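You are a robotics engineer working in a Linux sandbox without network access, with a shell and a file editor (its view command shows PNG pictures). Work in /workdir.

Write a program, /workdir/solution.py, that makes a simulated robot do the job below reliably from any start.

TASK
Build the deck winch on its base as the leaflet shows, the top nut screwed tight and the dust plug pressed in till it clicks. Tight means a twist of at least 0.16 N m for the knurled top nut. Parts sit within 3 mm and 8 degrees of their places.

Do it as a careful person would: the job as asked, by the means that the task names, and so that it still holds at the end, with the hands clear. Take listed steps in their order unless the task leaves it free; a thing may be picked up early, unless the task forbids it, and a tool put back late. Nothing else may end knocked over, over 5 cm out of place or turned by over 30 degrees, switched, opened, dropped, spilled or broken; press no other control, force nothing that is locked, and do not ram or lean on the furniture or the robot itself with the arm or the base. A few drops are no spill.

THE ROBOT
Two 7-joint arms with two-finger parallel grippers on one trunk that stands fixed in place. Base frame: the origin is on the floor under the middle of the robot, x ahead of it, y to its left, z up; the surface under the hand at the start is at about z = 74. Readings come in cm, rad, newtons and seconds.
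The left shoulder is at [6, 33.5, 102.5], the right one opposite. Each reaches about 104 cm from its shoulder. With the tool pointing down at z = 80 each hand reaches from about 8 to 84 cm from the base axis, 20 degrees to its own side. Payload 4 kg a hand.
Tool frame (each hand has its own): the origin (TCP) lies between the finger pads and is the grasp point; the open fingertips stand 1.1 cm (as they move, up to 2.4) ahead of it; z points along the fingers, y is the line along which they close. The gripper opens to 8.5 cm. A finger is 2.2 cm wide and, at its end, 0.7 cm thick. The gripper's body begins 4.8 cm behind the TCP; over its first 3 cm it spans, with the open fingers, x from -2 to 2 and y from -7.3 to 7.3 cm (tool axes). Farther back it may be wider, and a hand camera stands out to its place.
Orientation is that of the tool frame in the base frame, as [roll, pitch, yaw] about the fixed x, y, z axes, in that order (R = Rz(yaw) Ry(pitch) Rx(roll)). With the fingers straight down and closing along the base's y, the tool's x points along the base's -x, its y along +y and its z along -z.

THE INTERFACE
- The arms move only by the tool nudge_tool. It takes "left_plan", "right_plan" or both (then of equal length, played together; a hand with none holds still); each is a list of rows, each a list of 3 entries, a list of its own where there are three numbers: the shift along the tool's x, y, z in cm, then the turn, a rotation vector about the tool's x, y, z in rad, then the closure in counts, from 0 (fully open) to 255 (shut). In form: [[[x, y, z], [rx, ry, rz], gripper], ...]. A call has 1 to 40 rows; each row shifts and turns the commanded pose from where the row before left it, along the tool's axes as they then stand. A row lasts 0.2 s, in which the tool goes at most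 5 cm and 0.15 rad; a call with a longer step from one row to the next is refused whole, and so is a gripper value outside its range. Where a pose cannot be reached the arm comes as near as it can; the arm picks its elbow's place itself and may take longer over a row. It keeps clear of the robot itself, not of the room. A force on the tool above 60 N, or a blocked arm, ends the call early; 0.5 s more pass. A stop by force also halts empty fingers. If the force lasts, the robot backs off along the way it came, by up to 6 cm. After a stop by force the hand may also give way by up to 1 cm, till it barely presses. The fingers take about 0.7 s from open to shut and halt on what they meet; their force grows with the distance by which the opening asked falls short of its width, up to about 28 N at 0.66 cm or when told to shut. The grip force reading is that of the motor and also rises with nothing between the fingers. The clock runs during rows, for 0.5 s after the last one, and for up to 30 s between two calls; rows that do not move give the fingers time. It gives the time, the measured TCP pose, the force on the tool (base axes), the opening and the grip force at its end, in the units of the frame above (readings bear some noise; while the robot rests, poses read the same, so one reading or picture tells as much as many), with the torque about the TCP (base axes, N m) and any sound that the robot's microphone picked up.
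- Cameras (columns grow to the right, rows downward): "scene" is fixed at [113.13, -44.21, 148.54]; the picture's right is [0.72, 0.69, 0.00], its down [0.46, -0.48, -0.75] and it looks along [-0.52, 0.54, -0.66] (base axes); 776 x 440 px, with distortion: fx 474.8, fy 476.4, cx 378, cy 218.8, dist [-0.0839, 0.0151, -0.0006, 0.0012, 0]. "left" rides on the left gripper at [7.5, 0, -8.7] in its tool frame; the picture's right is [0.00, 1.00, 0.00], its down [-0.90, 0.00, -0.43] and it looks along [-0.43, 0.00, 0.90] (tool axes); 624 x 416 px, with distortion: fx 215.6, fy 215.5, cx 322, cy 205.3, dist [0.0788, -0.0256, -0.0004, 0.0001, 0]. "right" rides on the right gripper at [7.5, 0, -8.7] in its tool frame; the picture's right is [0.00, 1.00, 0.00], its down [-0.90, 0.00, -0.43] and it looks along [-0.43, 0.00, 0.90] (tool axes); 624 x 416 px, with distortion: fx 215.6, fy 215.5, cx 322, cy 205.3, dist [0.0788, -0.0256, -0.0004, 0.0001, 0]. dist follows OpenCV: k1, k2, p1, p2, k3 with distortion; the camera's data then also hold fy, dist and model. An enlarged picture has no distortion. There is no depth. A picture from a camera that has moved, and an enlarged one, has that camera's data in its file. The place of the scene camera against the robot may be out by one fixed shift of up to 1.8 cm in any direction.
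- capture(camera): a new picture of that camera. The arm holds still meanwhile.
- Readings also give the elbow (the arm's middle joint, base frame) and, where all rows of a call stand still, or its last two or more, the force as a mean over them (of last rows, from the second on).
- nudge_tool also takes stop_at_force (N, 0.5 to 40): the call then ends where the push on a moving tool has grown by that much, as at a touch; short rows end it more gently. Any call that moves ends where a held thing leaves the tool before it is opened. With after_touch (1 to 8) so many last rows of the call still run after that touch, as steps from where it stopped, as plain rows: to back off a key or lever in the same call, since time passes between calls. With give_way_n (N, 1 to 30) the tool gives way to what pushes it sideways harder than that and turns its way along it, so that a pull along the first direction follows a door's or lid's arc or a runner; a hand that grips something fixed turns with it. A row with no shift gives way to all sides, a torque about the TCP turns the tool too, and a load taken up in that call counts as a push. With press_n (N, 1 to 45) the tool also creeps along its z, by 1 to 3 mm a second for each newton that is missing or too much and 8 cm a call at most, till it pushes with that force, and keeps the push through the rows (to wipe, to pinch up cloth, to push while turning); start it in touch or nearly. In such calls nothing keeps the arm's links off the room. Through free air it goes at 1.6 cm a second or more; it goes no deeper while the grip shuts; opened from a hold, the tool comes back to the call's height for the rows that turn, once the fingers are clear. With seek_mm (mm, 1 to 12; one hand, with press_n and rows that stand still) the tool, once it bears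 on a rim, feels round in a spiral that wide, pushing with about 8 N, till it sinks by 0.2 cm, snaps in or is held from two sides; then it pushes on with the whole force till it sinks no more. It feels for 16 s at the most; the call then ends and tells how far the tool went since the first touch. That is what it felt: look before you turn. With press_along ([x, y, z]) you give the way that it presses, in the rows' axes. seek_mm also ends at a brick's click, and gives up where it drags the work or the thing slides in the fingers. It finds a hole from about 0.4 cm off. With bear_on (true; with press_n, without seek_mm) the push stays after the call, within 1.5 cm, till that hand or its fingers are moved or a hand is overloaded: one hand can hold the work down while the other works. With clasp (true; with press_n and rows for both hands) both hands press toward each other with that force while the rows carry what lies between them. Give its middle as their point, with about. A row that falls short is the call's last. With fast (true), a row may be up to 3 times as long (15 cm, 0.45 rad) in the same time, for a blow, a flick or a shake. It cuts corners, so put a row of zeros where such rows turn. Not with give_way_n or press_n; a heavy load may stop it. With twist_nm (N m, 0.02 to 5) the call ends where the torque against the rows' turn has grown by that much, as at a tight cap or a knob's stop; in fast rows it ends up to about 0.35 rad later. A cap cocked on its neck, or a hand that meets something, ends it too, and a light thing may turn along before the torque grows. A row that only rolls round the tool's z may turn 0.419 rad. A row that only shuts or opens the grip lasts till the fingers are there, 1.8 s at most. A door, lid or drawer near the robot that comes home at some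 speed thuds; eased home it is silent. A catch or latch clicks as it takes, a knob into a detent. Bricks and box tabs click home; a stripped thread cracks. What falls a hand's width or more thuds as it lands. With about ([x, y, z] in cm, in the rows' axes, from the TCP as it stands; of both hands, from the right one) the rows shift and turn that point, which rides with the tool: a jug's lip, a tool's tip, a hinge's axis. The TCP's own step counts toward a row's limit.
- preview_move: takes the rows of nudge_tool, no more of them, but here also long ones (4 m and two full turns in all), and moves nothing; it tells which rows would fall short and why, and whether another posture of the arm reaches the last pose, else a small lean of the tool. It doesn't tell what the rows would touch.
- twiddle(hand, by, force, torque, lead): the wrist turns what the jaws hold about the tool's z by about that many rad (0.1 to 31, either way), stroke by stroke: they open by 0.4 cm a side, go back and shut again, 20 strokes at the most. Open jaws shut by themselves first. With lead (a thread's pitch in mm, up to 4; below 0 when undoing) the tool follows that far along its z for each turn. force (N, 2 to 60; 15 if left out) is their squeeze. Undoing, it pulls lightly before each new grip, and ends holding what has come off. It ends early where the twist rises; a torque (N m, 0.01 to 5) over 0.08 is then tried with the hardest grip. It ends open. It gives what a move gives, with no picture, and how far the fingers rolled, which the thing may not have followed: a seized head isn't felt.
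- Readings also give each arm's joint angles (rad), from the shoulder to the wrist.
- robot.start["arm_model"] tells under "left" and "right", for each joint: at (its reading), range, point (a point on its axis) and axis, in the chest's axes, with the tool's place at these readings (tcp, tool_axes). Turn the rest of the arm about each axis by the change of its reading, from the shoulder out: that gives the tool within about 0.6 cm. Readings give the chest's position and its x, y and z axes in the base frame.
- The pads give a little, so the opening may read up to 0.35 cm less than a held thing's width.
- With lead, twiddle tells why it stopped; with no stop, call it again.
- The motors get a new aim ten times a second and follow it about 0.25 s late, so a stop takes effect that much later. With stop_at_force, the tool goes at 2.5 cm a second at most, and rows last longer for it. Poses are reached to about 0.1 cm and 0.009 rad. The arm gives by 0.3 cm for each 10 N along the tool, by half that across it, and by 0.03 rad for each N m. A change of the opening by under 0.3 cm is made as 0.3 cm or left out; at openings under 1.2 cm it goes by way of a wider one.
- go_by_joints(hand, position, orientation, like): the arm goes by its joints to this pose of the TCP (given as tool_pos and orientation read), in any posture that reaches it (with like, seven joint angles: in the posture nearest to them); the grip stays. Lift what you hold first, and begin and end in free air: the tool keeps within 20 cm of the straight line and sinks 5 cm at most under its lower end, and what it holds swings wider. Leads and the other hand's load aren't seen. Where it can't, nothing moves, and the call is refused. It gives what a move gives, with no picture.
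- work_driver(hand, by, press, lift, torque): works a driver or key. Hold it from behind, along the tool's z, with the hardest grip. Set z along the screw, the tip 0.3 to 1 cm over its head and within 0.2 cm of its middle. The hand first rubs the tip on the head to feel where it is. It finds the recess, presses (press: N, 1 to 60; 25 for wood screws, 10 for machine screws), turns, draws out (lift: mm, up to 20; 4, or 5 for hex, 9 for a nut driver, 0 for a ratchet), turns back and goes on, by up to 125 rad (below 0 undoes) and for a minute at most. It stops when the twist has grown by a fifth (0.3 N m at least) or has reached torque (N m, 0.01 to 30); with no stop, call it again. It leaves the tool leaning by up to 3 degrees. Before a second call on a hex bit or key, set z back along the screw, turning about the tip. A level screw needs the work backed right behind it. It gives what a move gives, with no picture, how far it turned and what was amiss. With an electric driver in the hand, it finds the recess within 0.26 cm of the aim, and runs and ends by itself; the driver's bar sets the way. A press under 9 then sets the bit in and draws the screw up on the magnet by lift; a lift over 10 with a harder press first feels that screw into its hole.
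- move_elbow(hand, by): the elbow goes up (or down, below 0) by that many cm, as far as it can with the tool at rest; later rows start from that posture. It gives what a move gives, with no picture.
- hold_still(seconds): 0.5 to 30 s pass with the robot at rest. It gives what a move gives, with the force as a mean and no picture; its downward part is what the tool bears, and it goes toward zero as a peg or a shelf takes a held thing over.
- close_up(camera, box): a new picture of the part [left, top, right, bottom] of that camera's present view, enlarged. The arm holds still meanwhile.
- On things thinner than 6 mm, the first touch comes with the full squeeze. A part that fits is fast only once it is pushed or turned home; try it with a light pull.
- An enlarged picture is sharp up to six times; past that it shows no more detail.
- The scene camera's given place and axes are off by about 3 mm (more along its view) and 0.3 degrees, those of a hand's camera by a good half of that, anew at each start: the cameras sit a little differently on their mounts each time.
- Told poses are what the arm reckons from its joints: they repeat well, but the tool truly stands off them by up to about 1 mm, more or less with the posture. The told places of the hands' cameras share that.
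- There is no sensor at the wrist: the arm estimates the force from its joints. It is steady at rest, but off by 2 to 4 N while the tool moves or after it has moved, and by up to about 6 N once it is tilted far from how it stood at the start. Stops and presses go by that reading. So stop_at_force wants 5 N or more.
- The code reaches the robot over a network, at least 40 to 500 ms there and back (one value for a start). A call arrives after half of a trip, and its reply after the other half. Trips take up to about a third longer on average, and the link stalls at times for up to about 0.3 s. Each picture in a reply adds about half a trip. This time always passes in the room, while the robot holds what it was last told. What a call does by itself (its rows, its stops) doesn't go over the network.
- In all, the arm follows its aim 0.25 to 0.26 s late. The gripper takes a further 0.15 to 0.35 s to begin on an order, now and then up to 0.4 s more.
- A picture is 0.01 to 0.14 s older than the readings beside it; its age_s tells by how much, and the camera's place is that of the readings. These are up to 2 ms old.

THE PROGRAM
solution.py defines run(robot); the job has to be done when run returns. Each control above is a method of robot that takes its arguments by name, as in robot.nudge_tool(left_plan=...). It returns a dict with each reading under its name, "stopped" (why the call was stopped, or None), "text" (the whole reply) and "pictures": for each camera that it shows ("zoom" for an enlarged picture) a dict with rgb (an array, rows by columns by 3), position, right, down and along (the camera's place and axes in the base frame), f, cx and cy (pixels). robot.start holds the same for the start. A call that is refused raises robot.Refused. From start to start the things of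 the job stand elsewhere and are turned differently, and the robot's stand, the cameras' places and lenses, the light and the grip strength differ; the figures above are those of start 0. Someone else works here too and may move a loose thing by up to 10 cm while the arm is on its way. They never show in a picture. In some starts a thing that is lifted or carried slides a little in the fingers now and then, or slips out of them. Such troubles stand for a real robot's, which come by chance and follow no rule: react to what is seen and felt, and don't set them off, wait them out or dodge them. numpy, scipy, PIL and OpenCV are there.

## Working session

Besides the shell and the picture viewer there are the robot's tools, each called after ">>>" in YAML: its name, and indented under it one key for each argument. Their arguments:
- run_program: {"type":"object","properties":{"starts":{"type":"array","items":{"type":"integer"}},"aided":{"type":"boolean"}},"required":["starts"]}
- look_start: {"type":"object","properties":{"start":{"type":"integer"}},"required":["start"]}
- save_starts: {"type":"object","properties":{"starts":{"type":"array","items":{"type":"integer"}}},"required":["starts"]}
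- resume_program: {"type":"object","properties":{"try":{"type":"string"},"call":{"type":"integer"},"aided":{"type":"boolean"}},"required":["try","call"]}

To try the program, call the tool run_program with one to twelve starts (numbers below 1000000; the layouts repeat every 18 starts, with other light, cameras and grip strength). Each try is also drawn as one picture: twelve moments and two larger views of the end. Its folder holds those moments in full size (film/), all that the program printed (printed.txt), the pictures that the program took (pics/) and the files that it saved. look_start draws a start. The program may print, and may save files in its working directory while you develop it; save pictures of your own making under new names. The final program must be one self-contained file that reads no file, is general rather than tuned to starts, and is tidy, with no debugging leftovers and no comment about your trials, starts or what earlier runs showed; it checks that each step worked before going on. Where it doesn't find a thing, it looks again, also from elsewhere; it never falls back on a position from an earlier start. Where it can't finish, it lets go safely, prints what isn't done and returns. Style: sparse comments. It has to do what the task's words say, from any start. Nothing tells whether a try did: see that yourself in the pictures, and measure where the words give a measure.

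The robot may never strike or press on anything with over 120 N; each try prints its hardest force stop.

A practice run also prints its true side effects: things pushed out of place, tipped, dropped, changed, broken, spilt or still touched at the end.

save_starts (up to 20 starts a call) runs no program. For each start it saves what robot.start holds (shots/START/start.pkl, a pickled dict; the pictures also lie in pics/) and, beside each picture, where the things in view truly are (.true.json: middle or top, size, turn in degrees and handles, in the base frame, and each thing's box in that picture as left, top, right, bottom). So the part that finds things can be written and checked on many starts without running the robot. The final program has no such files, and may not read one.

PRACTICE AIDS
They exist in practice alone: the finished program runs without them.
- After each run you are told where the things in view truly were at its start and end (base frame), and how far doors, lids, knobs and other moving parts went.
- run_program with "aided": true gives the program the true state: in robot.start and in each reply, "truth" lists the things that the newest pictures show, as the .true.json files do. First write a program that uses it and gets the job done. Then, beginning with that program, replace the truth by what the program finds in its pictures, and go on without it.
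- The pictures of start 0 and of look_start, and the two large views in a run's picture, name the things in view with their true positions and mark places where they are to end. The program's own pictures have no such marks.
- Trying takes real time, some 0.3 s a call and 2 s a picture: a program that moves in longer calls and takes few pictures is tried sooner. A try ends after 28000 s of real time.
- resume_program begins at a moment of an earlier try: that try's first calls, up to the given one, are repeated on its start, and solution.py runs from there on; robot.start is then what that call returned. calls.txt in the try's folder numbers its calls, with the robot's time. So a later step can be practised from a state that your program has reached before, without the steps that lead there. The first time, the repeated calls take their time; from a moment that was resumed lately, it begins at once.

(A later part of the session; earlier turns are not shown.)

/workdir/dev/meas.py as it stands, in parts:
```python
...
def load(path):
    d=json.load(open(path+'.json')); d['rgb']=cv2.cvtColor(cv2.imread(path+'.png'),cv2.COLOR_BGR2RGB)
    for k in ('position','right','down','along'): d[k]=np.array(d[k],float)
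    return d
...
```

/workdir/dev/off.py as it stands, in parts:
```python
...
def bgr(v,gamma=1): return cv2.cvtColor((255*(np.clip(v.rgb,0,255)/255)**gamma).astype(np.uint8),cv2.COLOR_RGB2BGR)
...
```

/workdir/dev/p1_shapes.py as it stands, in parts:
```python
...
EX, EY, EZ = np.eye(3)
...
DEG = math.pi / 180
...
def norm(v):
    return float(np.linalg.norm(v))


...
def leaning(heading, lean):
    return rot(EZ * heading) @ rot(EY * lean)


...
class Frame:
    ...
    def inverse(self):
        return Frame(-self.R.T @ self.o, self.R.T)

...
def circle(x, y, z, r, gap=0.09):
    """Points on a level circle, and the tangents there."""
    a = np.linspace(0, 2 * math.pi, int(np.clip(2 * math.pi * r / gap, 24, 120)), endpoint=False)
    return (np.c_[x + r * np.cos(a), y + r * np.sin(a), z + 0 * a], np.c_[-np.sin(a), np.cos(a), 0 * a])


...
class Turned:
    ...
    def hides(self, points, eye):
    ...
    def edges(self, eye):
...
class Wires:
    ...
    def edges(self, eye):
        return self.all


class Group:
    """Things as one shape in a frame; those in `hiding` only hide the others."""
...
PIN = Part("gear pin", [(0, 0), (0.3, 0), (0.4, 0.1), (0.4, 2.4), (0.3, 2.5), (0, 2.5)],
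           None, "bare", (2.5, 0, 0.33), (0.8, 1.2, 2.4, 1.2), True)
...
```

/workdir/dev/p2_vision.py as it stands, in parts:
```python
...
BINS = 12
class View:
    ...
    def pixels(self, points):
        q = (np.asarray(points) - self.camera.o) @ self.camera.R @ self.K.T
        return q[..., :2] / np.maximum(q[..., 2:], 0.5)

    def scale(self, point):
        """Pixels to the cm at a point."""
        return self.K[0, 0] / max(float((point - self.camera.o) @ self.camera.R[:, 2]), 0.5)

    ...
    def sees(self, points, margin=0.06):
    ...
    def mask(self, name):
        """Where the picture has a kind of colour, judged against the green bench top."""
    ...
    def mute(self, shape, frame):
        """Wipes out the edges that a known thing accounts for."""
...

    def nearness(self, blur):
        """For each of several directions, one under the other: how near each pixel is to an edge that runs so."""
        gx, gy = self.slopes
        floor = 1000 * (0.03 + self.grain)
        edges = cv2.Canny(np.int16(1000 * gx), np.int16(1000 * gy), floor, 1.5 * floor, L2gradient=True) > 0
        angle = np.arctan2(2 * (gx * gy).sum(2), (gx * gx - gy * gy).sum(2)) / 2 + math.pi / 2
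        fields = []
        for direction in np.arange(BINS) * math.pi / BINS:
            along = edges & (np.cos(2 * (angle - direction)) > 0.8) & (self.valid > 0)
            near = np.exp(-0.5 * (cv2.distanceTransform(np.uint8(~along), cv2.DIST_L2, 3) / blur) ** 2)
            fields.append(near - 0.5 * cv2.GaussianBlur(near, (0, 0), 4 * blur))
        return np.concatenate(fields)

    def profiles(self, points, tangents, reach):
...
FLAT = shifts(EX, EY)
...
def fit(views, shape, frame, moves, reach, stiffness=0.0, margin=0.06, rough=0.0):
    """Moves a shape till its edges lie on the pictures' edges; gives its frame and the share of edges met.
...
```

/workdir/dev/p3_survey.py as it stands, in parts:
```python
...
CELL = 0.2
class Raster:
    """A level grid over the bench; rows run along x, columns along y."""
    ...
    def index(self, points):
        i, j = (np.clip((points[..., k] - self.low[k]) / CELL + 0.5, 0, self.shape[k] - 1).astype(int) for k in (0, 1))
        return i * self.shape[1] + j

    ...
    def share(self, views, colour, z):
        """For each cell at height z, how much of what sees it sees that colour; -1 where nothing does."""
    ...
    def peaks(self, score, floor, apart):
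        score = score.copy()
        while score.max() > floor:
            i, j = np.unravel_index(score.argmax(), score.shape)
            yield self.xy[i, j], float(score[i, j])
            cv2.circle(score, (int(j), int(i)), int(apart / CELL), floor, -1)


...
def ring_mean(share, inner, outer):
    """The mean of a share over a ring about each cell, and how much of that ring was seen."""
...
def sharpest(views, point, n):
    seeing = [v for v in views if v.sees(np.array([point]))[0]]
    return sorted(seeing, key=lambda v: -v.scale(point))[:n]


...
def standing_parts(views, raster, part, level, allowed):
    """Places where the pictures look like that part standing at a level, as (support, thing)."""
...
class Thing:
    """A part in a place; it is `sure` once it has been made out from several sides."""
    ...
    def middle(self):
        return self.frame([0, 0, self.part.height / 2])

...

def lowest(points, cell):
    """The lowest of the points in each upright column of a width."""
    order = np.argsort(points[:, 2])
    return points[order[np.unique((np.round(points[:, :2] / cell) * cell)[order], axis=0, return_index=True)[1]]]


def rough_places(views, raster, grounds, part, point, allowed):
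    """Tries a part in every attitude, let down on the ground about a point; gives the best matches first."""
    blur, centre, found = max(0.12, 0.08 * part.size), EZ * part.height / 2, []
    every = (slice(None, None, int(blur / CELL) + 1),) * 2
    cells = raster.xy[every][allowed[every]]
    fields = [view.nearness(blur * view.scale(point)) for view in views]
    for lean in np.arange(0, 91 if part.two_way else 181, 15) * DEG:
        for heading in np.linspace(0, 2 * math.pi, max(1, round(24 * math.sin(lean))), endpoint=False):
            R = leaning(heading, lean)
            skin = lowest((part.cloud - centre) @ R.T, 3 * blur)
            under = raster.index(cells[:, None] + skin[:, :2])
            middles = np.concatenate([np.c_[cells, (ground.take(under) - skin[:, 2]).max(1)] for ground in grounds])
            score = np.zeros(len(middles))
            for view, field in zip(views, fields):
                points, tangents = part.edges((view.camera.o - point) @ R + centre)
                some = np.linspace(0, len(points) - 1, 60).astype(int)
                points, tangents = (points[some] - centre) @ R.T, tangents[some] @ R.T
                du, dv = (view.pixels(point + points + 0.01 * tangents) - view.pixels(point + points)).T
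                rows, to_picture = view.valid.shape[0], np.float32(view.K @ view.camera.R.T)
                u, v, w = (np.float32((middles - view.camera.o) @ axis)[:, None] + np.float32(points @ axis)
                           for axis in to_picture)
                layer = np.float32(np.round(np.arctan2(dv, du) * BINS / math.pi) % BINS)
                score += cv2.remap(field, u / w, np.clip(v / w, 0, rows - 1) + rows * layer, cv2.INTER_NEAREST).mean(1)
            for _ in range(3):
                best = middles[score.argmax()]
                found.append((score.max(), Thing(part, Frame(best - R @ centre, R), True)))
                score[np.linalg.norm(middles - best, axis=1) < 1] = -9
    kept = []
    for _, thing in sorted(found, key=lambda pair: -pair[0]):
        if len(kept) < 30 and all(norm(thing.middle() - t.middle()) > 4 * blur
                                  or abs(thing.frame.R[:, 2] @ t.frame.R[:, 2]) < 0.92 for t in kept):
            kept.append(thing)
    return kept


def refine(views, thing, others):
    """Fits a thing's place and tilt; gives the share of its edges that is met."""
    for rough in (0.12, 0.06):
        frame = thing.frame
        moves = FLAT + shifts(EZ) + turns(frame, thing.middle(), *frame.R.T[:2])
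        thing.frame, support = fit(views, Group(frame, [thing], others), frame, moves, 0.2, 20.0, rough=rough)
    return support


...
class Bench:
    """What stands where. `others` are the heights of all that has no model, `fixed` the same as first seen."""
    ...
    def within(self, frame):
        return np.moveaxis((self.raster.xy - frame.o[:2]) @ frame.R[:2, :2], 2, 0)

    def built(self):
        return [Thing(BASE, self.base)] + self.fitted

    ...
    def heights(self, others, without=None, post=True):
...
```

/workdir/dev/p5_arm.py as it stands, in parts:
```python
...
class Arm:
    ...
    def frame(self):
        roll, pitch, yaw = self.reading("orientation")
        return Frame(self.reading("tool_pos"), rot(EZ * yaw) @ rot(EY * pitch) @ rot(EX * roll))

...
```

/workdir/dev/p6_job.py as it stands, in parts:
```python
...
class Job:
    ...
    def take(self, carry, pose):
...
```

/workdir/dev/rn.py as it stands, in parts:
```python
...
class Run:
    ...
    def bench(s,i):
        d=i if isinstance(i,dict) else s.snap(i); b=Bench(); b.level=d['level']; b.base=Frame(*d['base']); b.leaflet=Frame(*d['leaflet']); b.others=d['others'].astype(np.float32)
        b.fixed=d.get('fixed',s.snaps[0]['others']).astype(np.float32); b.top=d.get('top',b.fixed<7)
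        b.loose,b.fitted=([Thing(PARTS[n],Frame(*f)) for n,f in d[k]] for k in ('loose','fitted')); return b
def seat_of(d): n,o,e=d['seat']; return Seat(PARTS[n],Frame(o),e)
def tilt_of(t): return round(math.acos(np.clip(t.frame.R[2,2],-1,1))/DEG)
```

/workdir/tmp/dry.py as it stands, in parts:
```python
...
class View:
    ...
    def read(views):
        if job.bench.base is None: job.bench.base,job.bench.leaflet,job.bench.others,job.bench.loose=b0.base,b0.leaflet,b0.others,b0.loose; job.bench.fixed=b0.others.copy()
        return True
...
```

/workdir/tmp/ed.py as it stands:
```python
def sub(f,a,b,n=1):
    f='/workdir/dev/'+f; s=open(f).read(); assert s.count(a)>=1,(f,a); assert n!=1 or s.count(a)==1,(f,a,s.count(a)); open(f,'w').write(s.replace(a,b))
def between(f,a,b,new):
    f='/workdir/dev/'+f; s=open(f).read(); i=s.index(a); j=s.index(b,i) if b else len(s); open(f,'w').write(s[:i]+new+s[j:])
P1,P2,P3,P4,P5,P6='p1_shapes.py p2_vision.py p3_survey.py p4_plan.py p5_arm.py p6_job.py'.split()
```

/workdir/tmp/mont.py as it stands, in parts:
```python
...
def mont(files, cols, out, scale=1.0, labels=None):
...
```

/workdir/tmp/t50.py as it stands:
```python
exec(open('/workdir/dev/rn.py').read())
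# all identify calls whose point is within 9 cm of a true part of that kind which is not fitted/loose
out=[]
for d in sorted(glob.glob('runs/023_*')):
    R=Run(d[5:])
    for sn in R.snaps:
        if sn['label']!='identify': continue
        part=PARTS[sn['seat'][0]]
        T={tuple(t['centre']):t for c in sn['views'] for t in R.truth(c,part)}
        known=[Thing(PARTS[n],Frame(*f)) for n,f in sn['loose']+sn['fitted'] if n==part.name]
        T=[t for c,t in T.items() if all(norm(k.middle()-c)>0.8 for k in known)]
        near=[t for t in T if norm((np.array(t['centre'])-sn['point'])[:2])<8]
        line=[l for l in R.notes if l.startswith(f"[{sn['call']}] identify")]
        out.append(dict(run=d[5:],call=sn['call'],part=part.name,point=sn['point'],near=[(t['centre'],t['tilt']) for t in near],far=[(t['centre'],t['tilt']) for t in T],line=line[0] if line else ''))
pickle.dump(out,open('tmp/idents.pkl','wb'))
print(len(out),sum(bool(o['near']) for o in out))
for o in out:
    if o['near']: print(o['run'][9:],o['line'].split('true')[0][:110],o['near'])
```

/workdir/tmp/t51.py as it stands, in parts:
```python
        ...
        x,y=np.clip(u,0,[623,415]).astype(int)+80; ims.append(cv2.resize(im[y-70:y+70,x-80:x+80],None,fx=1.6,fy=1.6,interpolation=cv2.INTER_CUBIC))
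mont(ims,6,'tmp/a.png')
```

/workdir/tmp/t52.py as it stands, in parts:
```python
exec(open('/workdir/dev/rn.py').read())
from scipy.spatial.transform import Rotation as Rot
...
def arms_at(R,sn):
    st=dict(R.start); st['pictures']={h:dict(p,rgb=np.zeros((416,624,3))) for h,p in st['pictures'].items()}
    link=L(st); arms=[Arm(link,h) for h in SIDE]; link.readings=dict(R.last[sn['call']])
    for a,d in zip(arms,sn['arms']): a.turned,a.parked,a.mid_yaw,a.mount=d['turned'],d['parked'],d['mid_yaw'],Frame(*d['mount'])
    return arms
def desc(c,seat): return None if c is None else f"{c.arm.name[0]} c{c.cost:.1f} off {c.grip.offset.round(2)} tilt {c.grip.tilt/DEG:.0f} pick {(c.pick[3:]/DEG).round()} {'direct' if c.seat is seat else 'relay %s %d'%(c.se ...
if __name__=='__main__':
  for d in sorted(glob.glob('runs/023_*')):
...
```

```bash
cd /workdir
python3 - <<'E'
exec(open('tmp/ed.py').read())
sub(P2,'''    def nearness(self, blur):
        """For each of several directions, one under the other: how near each pixel is to an edge that runs so."""
''','''    def nearness(self, blur, colour):
        """Pictures one under the other: how near each pixel is to an edge, for several directions; then a colour."""
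''')
sub(P2,'''        return np.concatenate(fields)
''','''        near = cv2.GaussianBlur(self.mask(colour), (0, 0), blur / 2)
        return np.concatenate(fields + [near - 0.7 * cv2.GaussianBlur(near, (0, 0), 5 * blur)])
''')
between(P3,"def rough_places(","def refine(",'''def rough_places(views, raster, grounds, part, point, allowed):
    """Tries a part in every attitude, let down on the ground about a point; gives the best matches first."""
    blur, centre, found = max(0.12, 0.08 * part.size), EZ * part.height / 2, []
    every = (slice(None, None, int(blur / CELL) + 1),) * 2
    cells, face = raster.xy[every][allowed[every]], some(part.cloud, 25) - centre
    fields = [view.nearness(blur * view.scale(point), part.colour) for view in views]
    for lean in np.arange(0, 91 if part.two_way else 181, 15) * DEG:
        for heading in np.linspace(0, 2 * math.pi, max(1, round(24 * math.sin(lean))), endpoint=False):
            R = leaning(heading, lean)
            skin = lowest((part.cloud - centre) @ R.T, 3 * blur)
            under = raster.index(cells[:, None] + skin[:, :2])
            middles = np.concatenate([np.c_[cells, (ground.take(under) - skin[:, 2]).max(1)] for ground in grounds])
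            middles = np.unique(middles.round(1), axis=0)
            score = np.zeros(len(middles))
            for view, field in zip(views, fields):
                points, tangents = (some(a, 50) for a in part.edges((view.camera.o - point) @ R + centre))
                points, tangents = (points - centre) @ R.T, tangents @ R.T
                du, dv = (view.pixels(point + points + 0.01 * tangents) - view.pixels(point + points)).T
                layer = np.float32(np.r_[np.round(np.arctan2(dv, du) * BINS / math.pi) % BINS, [BINS] * len(face)])
                points, rows = np.r_[points, face @ R.T], view.valid.shape[0]
                u, v, w = (np.float32((middles - view.camera.o) @ axis)[:, None] + np.float32(points @ axis)
                           for axis in view.K @ view.camera.R.T)
                score += cv2.remap(field, u / w, np.clip(v / w, 0, rows - 1) + rows * layer, cv2.INTER_NEAREST).mean(1)
            for _ in range(3):
                best = middles[score.argmax()]
                found.append((score.max(), Thing(part, Frame(best - R @ centre, R), True)))
                score[np.linalg.norm(middles - best, axis=1) < 1] = -9
    kept = []
    for _, thing in sorted(found, key=lambda pair: -pair[0]):
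        if len(kept) < 20 and all(norm(thing.middle() - t.middle()) > 4 * blur
                                  or abs(thing.frame.R[:, 2] @ t.frame.R[:, 2]) < 0.92 for t in kept):
            kept.append(thing)
    return kept


''')
sub(P3,'''def lowest(points, cell):''','''def some(points, n):
    return points[np.linspace(0, len(points) - 1, n).astype(int)]


def lowest(points, cell):''')
E
cat > tmp/t53.py <<'E'
"""features of all candidates of the identify calls"""
exec(open('/workdir/dev/rn.py').read())
cv2.setNumThreads(1)
def colour_feats(view,thing,others):
    pts=some(thing.points(),300); seen=view.sees(pts)
    for o in others:
        l=o.frame.inverse(); seen&=~o.part.hides(l(pts),l(view.camera.o))
    m=view.mask(thing.part.colour); ins=view.read(m,view.pixels(pts))[seen]
    body=np.zeros(m.shape,np.uint8); cv2.fillConvexPoly(body,cv2.convexHull(np.clip(view.pixels(pts),-9e3,9e3).astype(np.int32)),1)
    d=cv2.distanceTransform(1-body,cv2.DIST_L2,3)/view.scale(thing.middle()); ringm=(d>0.15)&(d<0.5)&(view.mask('free')>0)
    return seen.mean(), ins.mean() if len(ins) else 0, m[ringm].mean() if ringm.any() else 0
def cands(R,sn):
    b=R.bench(sn); seat=seat_of(sn); part=seat.part; point=sn['point']; views=[R.view(i) for i in sn['views']]; built=b.built()
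    for v in views: v.mute(Group(b.base,built+b.loose),b.base)
    grounds=[b.heights(b.fixed),b.heights(0*b.fixed)]
    allowed=b.top&(np.hypot(*b.within(Frame(point)))<9)
    things=rough_places(views,b.raster,grounds,part,point,allowed) if allowed.sum()>100 else []
    things+=[Thing(part,seat.frame,True)]*(norm(seat.middle()-point)<6)
    out=[]
    for k,t in enumerate(things):
        isseat=t.frame is seat.frame; m0=t.middle(); sup=refine(views,t,built)
        if not all(norm(t.middle()-o.middle())>0.5 for o in b.loose+b.fitted): continue
        P=t.points(); gaps=[(P[:,2]-g.take(b.raster.index(P))).min() for g in grounds]
        per=[fit([v],Group(t.frame,[t],built),t.frame,FLAT,0.03,1e5)[1] for v in views]
        out.append(dict(rank=k,seat=isseat,frame=(t.frame.o,t.frame.R),mid=t.middle(),tilt=tilt_of(t),sup=sup,per=per,col=[colour_feats(v,t,built) for v in views],gaps=gaps,low=P[:,2].min()-b.level,moved=norm(t.middle()-m0)))
    return out
if __name__=='__main__':
    k=int(sys.argv[1]); I=pickle.load(open('tmp/idents.pkl','rb'))
    like=lambda o: float(o['line'].split('-> ')[1].split()[0]) if o['line'] else 0
    I=[o for o in I if o['near']]+sorted([o for o in I if not o['near'] and o['point'][0]<88 and abs(o['point'][1])<48],key=lambda o:-like(o))[:110]
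    I=sorted(I,key=lambda o:o['run'])[k::2]; res=[]; R=None
    for o in I:
        if R is None or not R.dir.endswith('/'+o['run']): R=Run(o['run'])
        sn=[s for s in R.snaps if s['call']==o['call'] and s['label']=='identify'][0]; t0=time.time()
        res.append(dict(o,cands=cands(R,sn),t=time.time()-t0)); pickle.dump(res,open(f'tmp/feat{k}.pkl','wb'))
E
(OMP_NUM_THREADS=1 OPENBLAS_NUM_THREADS=1 nohup python3 tmp/t53.py 0 > tmp/f0.txt 2>&1 &) ; (OMP_NUM_THREADS=1 OPENBLAS_NUM_THREADS=1 nohup python3 tmp/t53.py 1 > tmp/f1.txt 2>&1 &) ; sleep 60; cat tmp/f0.txt tmp/f1.txt; python3 -c "
import pickle
r=pickle.load(open('tmp/feat0.pkl','rb')); print([round(o['t'],1) for o in r])"
```

```text
[5.3, 4.7, 6.4, 6.2, 5.2, 5.0, 5.6, 5.5, 5.1, 5.1]
```

```bash
cd /workdir && grep -m1 survey runs/023_start13/notes.txt | cut -c1-700; cat > tmp/t54.py <<'E'
exec(open('/workdir/dev/rn.py').read())
def survey_of(R,end):
    calls=[i for i in sorted(R.file) if i<=end]; V=[]
    for i in calls[::-1]:
        box=R.log[i-1][1].get('box')
        if box and box[1]>150: continue
        V.append(R.view(i)); V[-1].call=i
        if len(V)==16: break
    return V[::-1]
def surveys(R): return [int(l[1:l.index(']')]) for l in R.notes if '] survey' in l]
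if __name__=='__main__':
    R=Run(sys.argv[1]); p=np.array(eval(sys.argv[2])); V=survey_of(R,surveys(R)[int(sys.argv[3])]); ims=[]
    for v in V:
        u=v.pixels(p[None])[0]
        if not v.sees(p[None])[0]: continue
        k=int(3*v.scale(p)); a=bgr(v); b=cv2.cvtColor(np.uint8(255*v.mask('bare')),cv2.COLOR_GRAY2BGR)
        for im in (a,b):
            im=cv2.copyMakeBorder(im,99,99,99,99,0); x,y=u.round().astype(int)+99; ims.append(cv2.resize(im[y-k:y+k,x-k:x+k],(150,150),interpolation=cv2.INTER_CUBIC))
        print(v.call,round(v.scale(p),1),end=' | ')
    mont(ims,10,'tmp/a.png')
    ra=Raster((20,-66),(106,66)); sh=ra.share(V,'bare',76.5); sc=ring_mean(sh,0,0.33)-ring_mean(sh,0.65,1.3); i,j=((p[:2]-ra.low)/CELL).round().astype(int)
    print(); print(sc[i-3:i+4,j-3:j+4].round(2)); print('peaks above',sum(s>sc[i-3:i+4,j-3:j+4].max() for _,s in ra.peaks(sc,0.3,0.8)))
    print(fit(sharpest(V,p,4),PIN,Frame(np.r_[p[:2],74]),FLAT,0.54)[1])
E
python3 tmp/t54.py 023_start13 "48.2,11.1,76.5" 0
```

```text
[30] survey [('drum', [47.6, -8.6, 74.0]), ('top nut', [62.9, -13.8, 74.0]), ('thrust washer', [64.0, 28.0, 74.8]), ('roller bearing', [79.1, 2.8, 74.0]), ('roller bearing', [53.0, 7.2, 74.0]), ('bearing spacer', [39.7, 21.4, 74.0]), ('gear', [68.3, 10.7, 74.0]), ('gear', [78.4, 36.6, 74.0]), ('dust plug', [37.4, 6.9, 74.0]), ('drive shaft', [78.7, -26.5, 74.0]), ('gear pin', [41.2, 8.0, 74.0])]
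5 6.4 | 8 5.6 | 9 13.0 | 11 5.3 | 22 5.5 | 23 12.9 | 28 5.3 | 
[[-0.07  0.01  0.13  0.22  0.19  0.11 -0.02]
 [-0.07  0.07  0.27  0.46  0.48  0.31  0.1 ]
 [-0.06  0.07  0.33  0.58  0.66  0.46  0.2 ]
 [-0.07  0.04  0.3   0.55  0.66  0.47  0.18]
 [-0.08 -0.02  0.15  0.34  0.4   0.26  0.08]
 [-0.09 -0.06  0.02  0.11  0.14  0.07 -0.02]
 [-0.08 -0.08 -0.07 -0.04 -0.04 -0.05 -0.08]]
peaks above 40
0.5022670567468258
```

View /workdir/tmp/a.png

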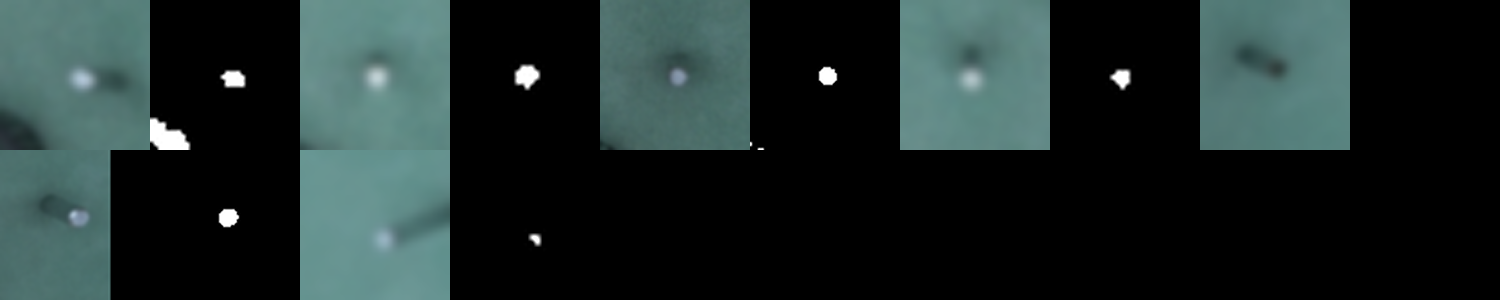

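```bash
cd /workdir && cat > tmp/t55.py <<'E'
exec(open('/workdir/tmp/t54.py').read().split("if __name__")[0])
ims=[]
for run in sys.argv[1:]:
    R=Run(run); V=survey_of(R,surveys(R)[0]); b=Bench(); b.read(V); ra=b.raster
    floor=np.maximum(ra.share(V,'bench',74.1),0); plate=abs(b.within(b.base)).max(0)
    allowed=b.top&(plate>7)&(ring_mean(floor,0.7,1.9)>0.3)
    sh=ra.share(V,'bare',76.5); sc=ring_mean(sh,0,0.33)-ring_mean(sh,0.65,1.3)
    print([(xy.round().tolist(),round(s,2)) for xy,s in ra.peaks(sc*allowed,0.4,0.8)][:40])
    im=np.stack([floor*255,b.top*120,np.minimum(b.others*60,255)],2).astype(np.uint8)
    for xy,s in ra.peaks(sc*allowed,0.4,0.8): cv2.circle(im,tuple(int(x) for x in ((xy-ra.low)/CELL)[::-1]),4,(255,255,255),1)
    ims.append(im)
mont(ims,2,'tmp/a.png')
E
python3 tmp/t55.py 023_start13 023_start2 023_start1 023_start8 | cut -c1-900
```

```text
[([53.0, -66.0], 0.79), ([41.0, 8.0], 0.72), ([48.0, 11.0], 0.66), ([30.0, 63.0], 0.64), ([74.0, -15.0], 0.63), ([32.0, 63.0], 0.61), ([38.0, 21.0], 0.6), ([28.0, 63.0], 0.6), ([41.0, 21.0], 0.59), ([106.0, 27.0], 0.57), ([27.0, 63.0], 0.57), ([106.0, 26.0], 0.57), ([74.0, -19.0], 0.57), ([106.0, 25.0], 0.57), ([105.0, 14.0], 0.56), ([70.0, -15.0], 0.55), ([106.0, 21.0], 0.55), ([105.0, 23.0], 0.55), ([105.0, 29.0], 0.54), ([37.0, 7.0], 0.52), ([105.0, 20.0], 0.51), ([78.0, 3.0], 0.5), ([38.0, 7.0], 0.49), ([105.0, 32.0], 0.49), ([54.0, 7.0], 0.49), ([80.0, 3.0], 0.48), ([105.0, -44.0], 0.47), ([105.0, 16.0], 0.47), ([52.0, 8.0], 0.47), ([106.0, 20.0], 0.46), ([105.0, 18.0], 0.45), ([106.0, 24.0], 0.45), ([106.0, 28.0], 0.45), ([98.0, -48.0], 0.45), ([99.0, -59.0], 0.45), ([105.0, 31.0], 0.44), ([80.0, 3.0], 0.43), ([37.0, 63.0], 0.43), ([51.0, -66.0], 0.43), ([52.0, 63.0], 0.42)]
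[([25.0, 59.0], 0.82), ([25.0, 59.0], 0.75), ([66.0, 5.0], 0.75), ([70.0, 2.0], 0.72), ([32.0, 59.0], 0.72), ([34.0, -32.0], 0.69), ([34.0, -30.0], 0.69), ([34.0, -29.0], 0.69), ([35.0, -47.0], 0.68), ([34.0, -30.0], 0.68), ([28.0, -27.0], 0.67), ([34.0, -35.0], 0.66), ([34.0, -34.0], 0.66), ([34.0, -36.0], 0.66), ([34.0, -45.0], 0.65), ([34.0, -43.0], 0.65), ([34.0, -41.0], 0.65), ([34.0, -33.0], 0.65), ([32.0, 60.0], 0.65), ([34.0, -39.0], 0.65), ([34.0, -40.0], 0.64), ([34.0, -37.0], 0.64), ([34.0, -44.0], 0.64), ([35.0, -46.0], 0.63), ([34.0, -42.0], 0.62), ([32.0, 65.0], 0.6), ([36.0, -3.0], 0.6), ([34.0, -3.0], 0.6), ([56.0, 29.0], 0.58), ([38.0, 45.0], 0.58), ([28.0, 57.0], 0.57), ([31.0, 60.0], 0.55), ([34.0, -48.0], 0.54), ([27.0, -27.0], 0.54), ([32.0, 61.0], 0.53), ([103.0, -41.0], 0.52), ([32.0, 58.0], 0.52), ([103.0, 65.0], 0.52), ([65.0, -11.0], 0.51), ([32.0, 65.0], 0.5)]
[([49.0, -5.0], 0.89), ([28.0, 58.0], 0.78), ([102.0, -2.0], 0.77), ([102.0, -0.0], 0.72), ([102.0, 2.0], 0.68), ([67.0, 7.0], 0.65), ([24.0, 58.0], 0.63), ([102.0, 32.0], 0.62), ([27.0, 58.0], 0.61), ([46.0, -16.0], 0.58), ([92.0, -54.0], 0.58), ([69.0, -20.0], 0.58), ([73.0, 29.0], 0.57), ([69.0, -24.0], 0.55), ([82.0, 59.0], 0.55), ([44.0, -16.0], 0.54), ([25.0, 58.0], 0.54), ([92.0, 53.0], 0.54), ([21.0, 53.0], 0.51), ([69.0, -6.0], 0.5), ([65.0, -24.0], 0.49), ([22.0, 58.0], 0.49), ([102.0, 2.0], 0.49), ([83.0, 59.0], 0.48), ([45.0, -6.0], 0.48), ([21.0, 47.0], 0.47), ([44.0, -6.0], 0.47), ([102.0, -1.0], 0.46), ([55.0, 22.0], 0.46), ([21.0, 46.0], 0.46), ([71.0, 29.0], 0.46), ([21.0, 50.0], 0.45), ([65.0, -20.0], 0.45), ([26.0, 58.0], 0.44), ([51.0, 22.0], 0.44), ([67.0, -6.0], 0.43), ([54.0, 58.0], 0.43), ([94.0, -64.0], 0.43), ([102.0, -43.0], 0.42), ([55.0, 24.0], 0.42)]
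[([54.0, -12.0], 0.82), ([34.0, 50.0], 0.66), ([68.0, 5.0], 0.63), ([102.0, 1.0], 0.62), ([74.0, -29.0], 0.58), ([97.0, -58.0], 0.57), ([102.0, 26.0], 0.54), ([103.0, 14.0], 0.53), ([72.0, 6.0], 0.51), ([75.0, 5.0], 0.51), ([64.0, 8.0], 0.49), ([102.0, 3.0], 0.48), ([50.0, 2.0], 0.48), ([102.0, 1.0], 0.48), ([62.0, -27.0], 0.48), ([102.0, 15.0], 0.47), ([46.0, 15.0], 0.45), ([61.0, -28.0], 0.45), ([44.0, 16.0], 0.45), ([74.0, -25.0], 0.45), ([69.0, -14.0], 0.45), ([60.0, -23.0], 0.43), ([47.0, 2.0], 0.43), ([44.0, 16.0], 0.43), ([47.0, 16.0], 0.43), ([62.0, 54.0], 0.42), ([70.0, -25.0], 0.42), ([27.0, 54.0], 0.41), ([49.0, 3.0], 0.4), ([60.0, 19.0], 0.4), ([105.0, 4.0], 0.4)]
```

View /workdir/tmp/a.png

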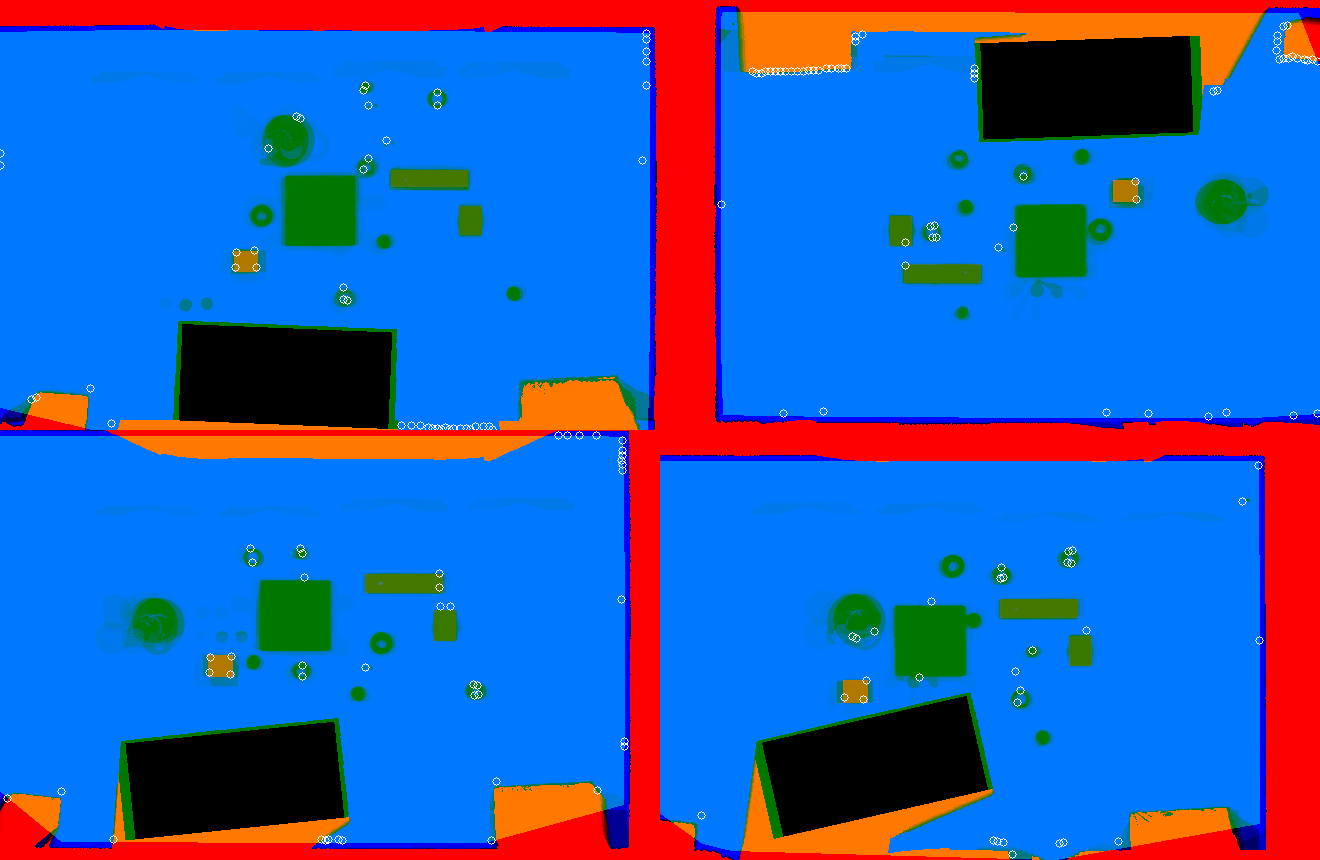

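```bash
cd /workdir && cat > tmp/t56.py <<'E'
exec(open('/workdir/tmp/t54.py').read().split("if __name__")[0])
for run,k in (('023_start13',0),('023_start11',1),('023_start11',2)):
    R=Run(run); V=survey_of(R,surveys(R)[k]); b=Bench(); b.read(V); ra=b.raster
    print([t.frame.o.round(1) for t in b.loose if t.part is PIN])
    floor=np.maximum(ra.share(V,'bench',74.1),0); plate=abs(b.within(b.base)).max(0)
    allowed=b.top&(plate>7)&(ring_mean(floor,0.7,1.9)>0.3)
    print([(round(s,2),t.frame.o.round(1)[:2]) for s,t in standing_parts(V,ra,PIN,74,allowed)][:9])
    p=np.array([48.2,11.1 if k==0 else 12.4,76.5])
    for d in ((0,0),(0.2,0),(0,0.2),(0.2,0.2),(-.2,0)):
        f,s=fit(sharpest(V,p,4),PIN,Frame(np.r_[p[:2]+d,74]),FLAT,0.54); print(f.o.round(2),round(s,2),end=' ')
    print([(v.call,round(fit([v],PIN,f,FLAT,0.1)[1],2)) for v in sharpest(V,p,4)])
E
python3 tmp/t56.py | cut -c1-600
```

```text
[array([41.2,  8. , 74. ])]
[(0.07, array([ 55.2, -66.9])), (0.52, array([41.2,  8. ])), (0.27, array([47.9, 11.2])), (0.09, array([30.3, 62.8])), (0.18, array([ 73.7, -14.6])), (0.12, array([32.5, 63.4])), (0.31, array([38.3, 21.4])), (0.07, array([27.5, 63.4])), (0.27, array([41.1, 21.3]))]
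[48.23 11.17 74.  ] 0.5 [48.23 11.17 74.  ] 0.5 [48.23 11.17 74.  ] 0.5 [48.23 11.17 74.  ] 0.5 [47.93 11.16 74.  ] 0.27 [(9, 0.22), (23, 0.73), (5, 0.78), (8, 0.73)]
[array([37.3,  1.6, 74. ]), array([48.2, 12.4, 74. ])]
[(0.61, array([37.3,  1.6])), (0.09, array([25. , 58.4])), (0.2, array([28.3, 58.5])), (0.3, array([ 68.9, -19.8])), (0.07, array([21.5, 45.9])), (0.3, array([91.7, 53.5])), (0.19, array([ 92.9, -53.5])), (0.18, array([ 76. , -22.7])), (0.08, array([22.8, 58.4]))]
[48.19 12.44 74.  ] 0.52 [48.19 12.45 74.  ] 0.52 [48.19 12.45 74.  ] 0.53 [48.18 12.44 74.  ] 0.53 [48.19 12.44 74.  ] 0.53 [(93, 0.63), (96, 0.6), (109, 0.52), (92, 0.57)]
[]
[(0.17, array([28., 59.])), (0.09, array([25.8, 58.3])), (0.22, array([29.4, 55.4])), (0.27, array([ 69. , -19.8])), (0.12, array([ 99.6, -46.2])), (0.27, array([ 68.9, -24. ])), (0.25, array([ 73.2, -23.3])), (0.2, array([73.4, -4.2])), (0.11, array([22.1, 58.3]))]
[48.44 12.33 74.  ] 0.17 [48.46 12.32 74.  ] 0.18 [48.45 12.36 74.  ] 0.18 [48.46 12.37 74.  ] 0.18 [48.45 12.32 74.  ] 0.17 [(183, 0.09), (179, 0.29), (195, 0.22), (182, 0.11)]
```

```bash
cd /workdir && sleep 200; cat tmp/f0.txt tmp/f1.txt; pgrep -f t53 | wc -l; cat > tmp/t57.py <<'E'
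import pickle, numpy as np
np.set_printoptions(precision=2,suppress=True,linewidth=200)
D=pickle.load(open('tmp/feat0.pkl','rb'))+pickle.load(open('tmp/feat1.pkl','rb'))
TW={'drive shaft','drum','dust plug'}
def good(o,c):
    for m,t in o['far']:
        a,b=c['tilt'],t
        if o['part'] not in TW: a,b=min(a,180-a),min(b,180-b)
        if np.linalg.norm(c['mid']-m)<0.55 and abs(a-b)<14: return True
    return False
def feats(c):
    col=np.array(c['col']); w=col[:,0]/max(col[:,0].sum(),1e-6)
    return c['sup'], col[:,1]@w, col[:,2]@w, (col[:,0]>0.3).sum(), min(c['gaps'],key=abs)
if __name__=='__main__':
    print(len(D))
    for part in sorted({o['part'] for o in D}):
        print('==',part)
        P=[];N=[]
        for o in D:
            if o['part']!=part: continue
            g=[c for c in o['cands'] if good(o,c)]
            if g: P.append((o['run'][9:],o['call'],max(g,key=lambda c:c['sup'])))
            elif o['near']: print('  NOT FOUND',o['run'][9:],o['call'],o['near'],o['point'].round())
            N+=[(o['run'][9:],o['call'],c) for c in o['cands'] if all(np.linalg.norm(c['mid']-m)>1.5 for m,t in o['far'])]
        sc=lambda c: feats(c)[0]*np.clip(feats(c)[1]-feats(c)[2],0,1)
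        for r,k,c in sorted(P,key=lambda p:sc(p[2]))[:7]: print('  +',r,k,c['mid'].round(0),c['tilt'],np.array(feats(c)),np.array(c['per']),'rank',c['rank'])
        for r,k,c in sorted(N,key=lambda p:-sc(p[2]))[:5]: print('  -',r,k,c['mid'].round(0),c['tilt'],np.array(feats(c)),np.array(c['per']))
E
python3 tmp/t57.py
```

```text
2
128
== bearing spacer
  NOT FOUND 2 1124 [([68.1, 12.0, 80.7], 0)] [68. 12. 77.]
  NOT FOUND 2 1088 [([68.1, 12.0, 80.7], 0)] [68. 12. 81.]
  + 2 1233 [68. 12. 81.] 4 [ 0.15  0.52  0.03  3.   -4.33] [0.03 0.21 0.2 ] rank 20
  - 2 1233 [61.  9. 76.] 70 [ 0.38  0.17  0.    3.   -0.43] [0.33 0.38 0.4 ]
  - 2 1233 [61.  9. 76.] 70 [ 0.38  0.16  0.    3.   -0.44] [0.34 0.4  0.41]
  - 2 1233 [61. 10. 76.] 70 [ 0.39  0.15  0.    3.   -0.42] [0.39 0.39 0.37]
  - 2 1124 [61.  9. 76.] 70 [ 0.36  0.14  0.01  3.   -0.58] [0.36 0.35 0.48]
  - 2 1124 [61.  9. 76.] 69 [ 0.32  0.15  0.    3.   -0.45] [0.36 0.33 0.34]
== drive shaft
  NOT FOUND 1 788 [([56.0, -28.1, 75.0], 85)] [ 62. -24.  75.]
  + 1 688 [ 56. -28.  75.] 96 [ 0.25  0.72  0.24  3.   -0.53] [0.28 0.18 0.29] rank 0
  + 1 782 [ 56. -28.  75.] 85 [ 0.51  0.77  0.23  3.   -1.57] [0.59 0.53 0.42] rank 0
  + 11 825 [41.  0. 75.] 85 [ 0.54  0.74  0.    3.   -0.21] [0.59 0.57 0.46] rank 0
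  + 11 801 [ 63. -16.  75.] 85 [ 0.58  0.79  0.02  3.   -0.18] [0.53 0.55 0.65] rank 0
  - 12 1029 [ 55. -22.  75.] 85 [ 0.54  0.74  0.    3.   -0.11] [0.49 0.51 0.62]
  - 12 860 [ 56. -23.  75.] 85 [ 0.51  0.73  0.    3.   -0.09] [0.47 0.65 0.43]
  - 12 1111 [ 55. -22.  75.] 85 [ 0.53  0.7   0.01  3.   -0.1 ] [0.52 0.47 0.65]
  - 12 908 [ 54. -23.  75.] 85 [ 0.52  0.72  0.02  3.   -0.1 ] [0.49 0.53 0.54]
  - 12 783 [67. -8. 75.] 85 [ 0.51  0.75  0.04  3.   -1.22] [0.54 0.46 0.54]
== drum
  - 12 1138 [ 52. -43.  77.] 0 [ 0.77  0.74  0.01  3.   -0.07] [0.77 0.79 0.78]
  - 12 1138 [ 53. -40.  79.] 140 [0.44 0.58 0.12 3.   0.59] [0.05 0.82 0.47]
  - 12 1138 [ 52. -41.  79.] 139 [0.22 0.64 0.08 3.   0.06] [0.17 0.02 0.33]
  - 12 1138 [ 53. -43.  79.] 102 [0.25 0.72 0.27 3.   0.07] [0.24 0.38 0.18]
  - 12 1138 [ 53. -42.  78.] 134 [ 0.19  0.74  0.15  3.   -0.16] [0.26 0.16 0.15]
== dust plug
  - 12 1347 [53. 16. 75.] 9 [ 0.62  0.91  0.07  3.   -0.07] [0.7  0.64 0.57]
  - 12 1347 [53. 16. 75.] 9 [ 0.62  0.91  0.07  3.   -0.07] [0.7  0.63 0.57]
  - 12 1347 [53. 16. 75.] 9 [ 0.62  0.9   0.07  3.   -0.07] [0.7  0.64 0.56]
  - 12 1347 [53. 16. 75.] 7 [ 0.6   0.91  0.07  3.   -0.07] [0.73 0.62 0.53]
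  - 12 1347 [53. 16. 75.] 6 [ 0.6   0.91  0.07  3.   -0.06] [0.73 0.61 0.52]
== gear
  NOT FOUND 15 448 [([57.0, -19.7, 78.0], 132)] [ 57. -17.  77.]
  NOT FOUND 15 488 [([57.0, -19.7, 78.0], 132)] [ 63. -23.  76.]
  NOT FOUND 15 482 [([57.0, -19.7, 78.0], 132)] [ 51. -23.  76.]
  + 2 382 [64. 20. 76.] 2 [ 0.24  0.95  0.29  3.   -0.11] [0.26 0.17 0.31] rank 0
  + 2 816 [64. 20. 76.] 3 [ 0.26  0.95  0.26  3.   -0.11] [0.24 0.21 0.33] rank 7
  + 2 691 [64. 20. 76.] 1 [ 0.26  0.95  0.27  3.   -0.07] [0.26 0.23 0.32] rank 0
  + 2 520 [64. 20. 76.] 2 [ 0.26  0.95  0.26  3.   -0.14] [0.28 0.22 0.32] rank 0
  + 12 354 [64.  1. 75.] 1 [ 0.28  0.9   0.    3.   -0.11] [0.17 0.4  0.29] rank 0
  + 12 249 [64.  1. 75.] 1 [ 0.28  0.89  0.    3.   -0.1 ] [0.12 0.44 0.31] rank 0
  + 3 123 [69.  8. 75.] 1 [ 0.3   0.9   0.    3.   -0.07] [0.37 0.3  0.26] rank 0
  - 12 168 [54. -3. 77.] 77 [ 0.43  0.81  0.52  3.   -1.34] [0.39 0.55 0.34]
  - 12 168 [ 54. -11.  78.] 75 [ 0.35  0.86  0.51  2.   -0.64] [0.55 0.15 0.  ]
  - 2 388 [70. 16. 77.] 75 [ 0.33  0.85  0.53  2.   -0.71] [0.51 0.16 0.  ]
  - 12 301 [55. -3. 78.] 74 [ 0.33  0.84  0.52  3.   -0.32] [0.49 0.16 0.26]
  - 12 212 [ 57. -12.  78.] 61 [ 0.35  0.71  0.41  3.   -0.07] [0.11 0.84 0.06]
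== gear pin
  + 1 100 [ 38. -11.  74.] 88 [ 0.3   0.62  0.    3.   -0.28] [0.16 0.4  0.36] rank 0
  + 1 266 [ 39. -12.  74.] 94 [ 0.33  0.61  0.    3.   -0.08] [0.35 0.16 0.45] rank 0
  + 11 209 [48. -7. 74.] 96 [ 0.29  0.7   0.    3.   -0.23] [0.28 0.22 0.39] rank 0
  + 1 134 [ 39. -12.  75.] 91 [0.34 0.61 0.   3.   0.05] [0.35 0.24 0.43] rank 0
  + 15 95 [64.  5. 74.] 91 [ 0.32  0.65  0.    3.   -0.05] [0.39 0.2  0.37] rank 0
  + 11 235 [48. -7. 74.] 88 [ 0.31  0.7   0.    3.   -0.3 ] [0.17 0.37 0.38] rank 0
  + 15 230 [64.  5. 74.] 91 [ 0.34  0.65  0.    3.   -0.05] [0.38 0.25 0.39] rank 0
  - 13 114 [68.  4. 76.] 48 [ 0.35  0.55  0.01  3.   -0.49] [0.4  0.34 0.33]
  - 15 264 [51. 12. 75.] 91 [0.27 0.86 0.27 3.   0.34] [0.29 0.27 0.25]
  - 15 264 [51. 12. 75.] 88 [0.27 0.86 0.27 3.   0.34] [0.28 0.27 0.25]
  - 1 326 [56. 24. 74.] 85 [ 0.29  0.96  0.43  3.   -1.33] [0.3  0.29 0.3 ]
  - 1 188 [56. 24. 74.] 86 [ 0.3   0.96  0.44  3.   -1.33] [0.28 0.29 0.32]
== roller bearing
  + 2 1369 [61.  5. 76.] 37 [ 0.52  0.79  0.07  3.   -0.09] [0.58 0.61 0.56] rank 0
  - 2 1369 [60.  5. 77.] 73 [0.18 0.55 0.23 3.   0.14] [0.12 0.13 0.28]
  - 2 1369 [61.  5. 77.] 91 [ 0.14  0.55  0.35  3.   -0.11] [0.1  0.21 0.09]
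== top nut
  - 12 1212 [57. -9. 86.] 49 [ 0.42  0.77  0.01  3.   -0.35] [0.42 0.52 0.38]
  - 12 1200 [57. -9. 86.] 49 [ 0.42  0.83  0.07  2.   -0.25] [0.47 0.22 0.44]
  - 12 1212 [57. -9. 86.] 41 [ 0.21  0.69  0.01  3.   -0.26] [0.25 0.19 0.23]
  - 12 1212 [57. -9. 86.] 45 [ 0.17  0.68  0.04  3.   -0.1 ] [0.17 0.15 0.2 ]
  - 12 1200 [57. -8. 86.] 56 [ 0.14  0.8   0.21  2.   -1.77] [0.12 0.19 0.13]
```

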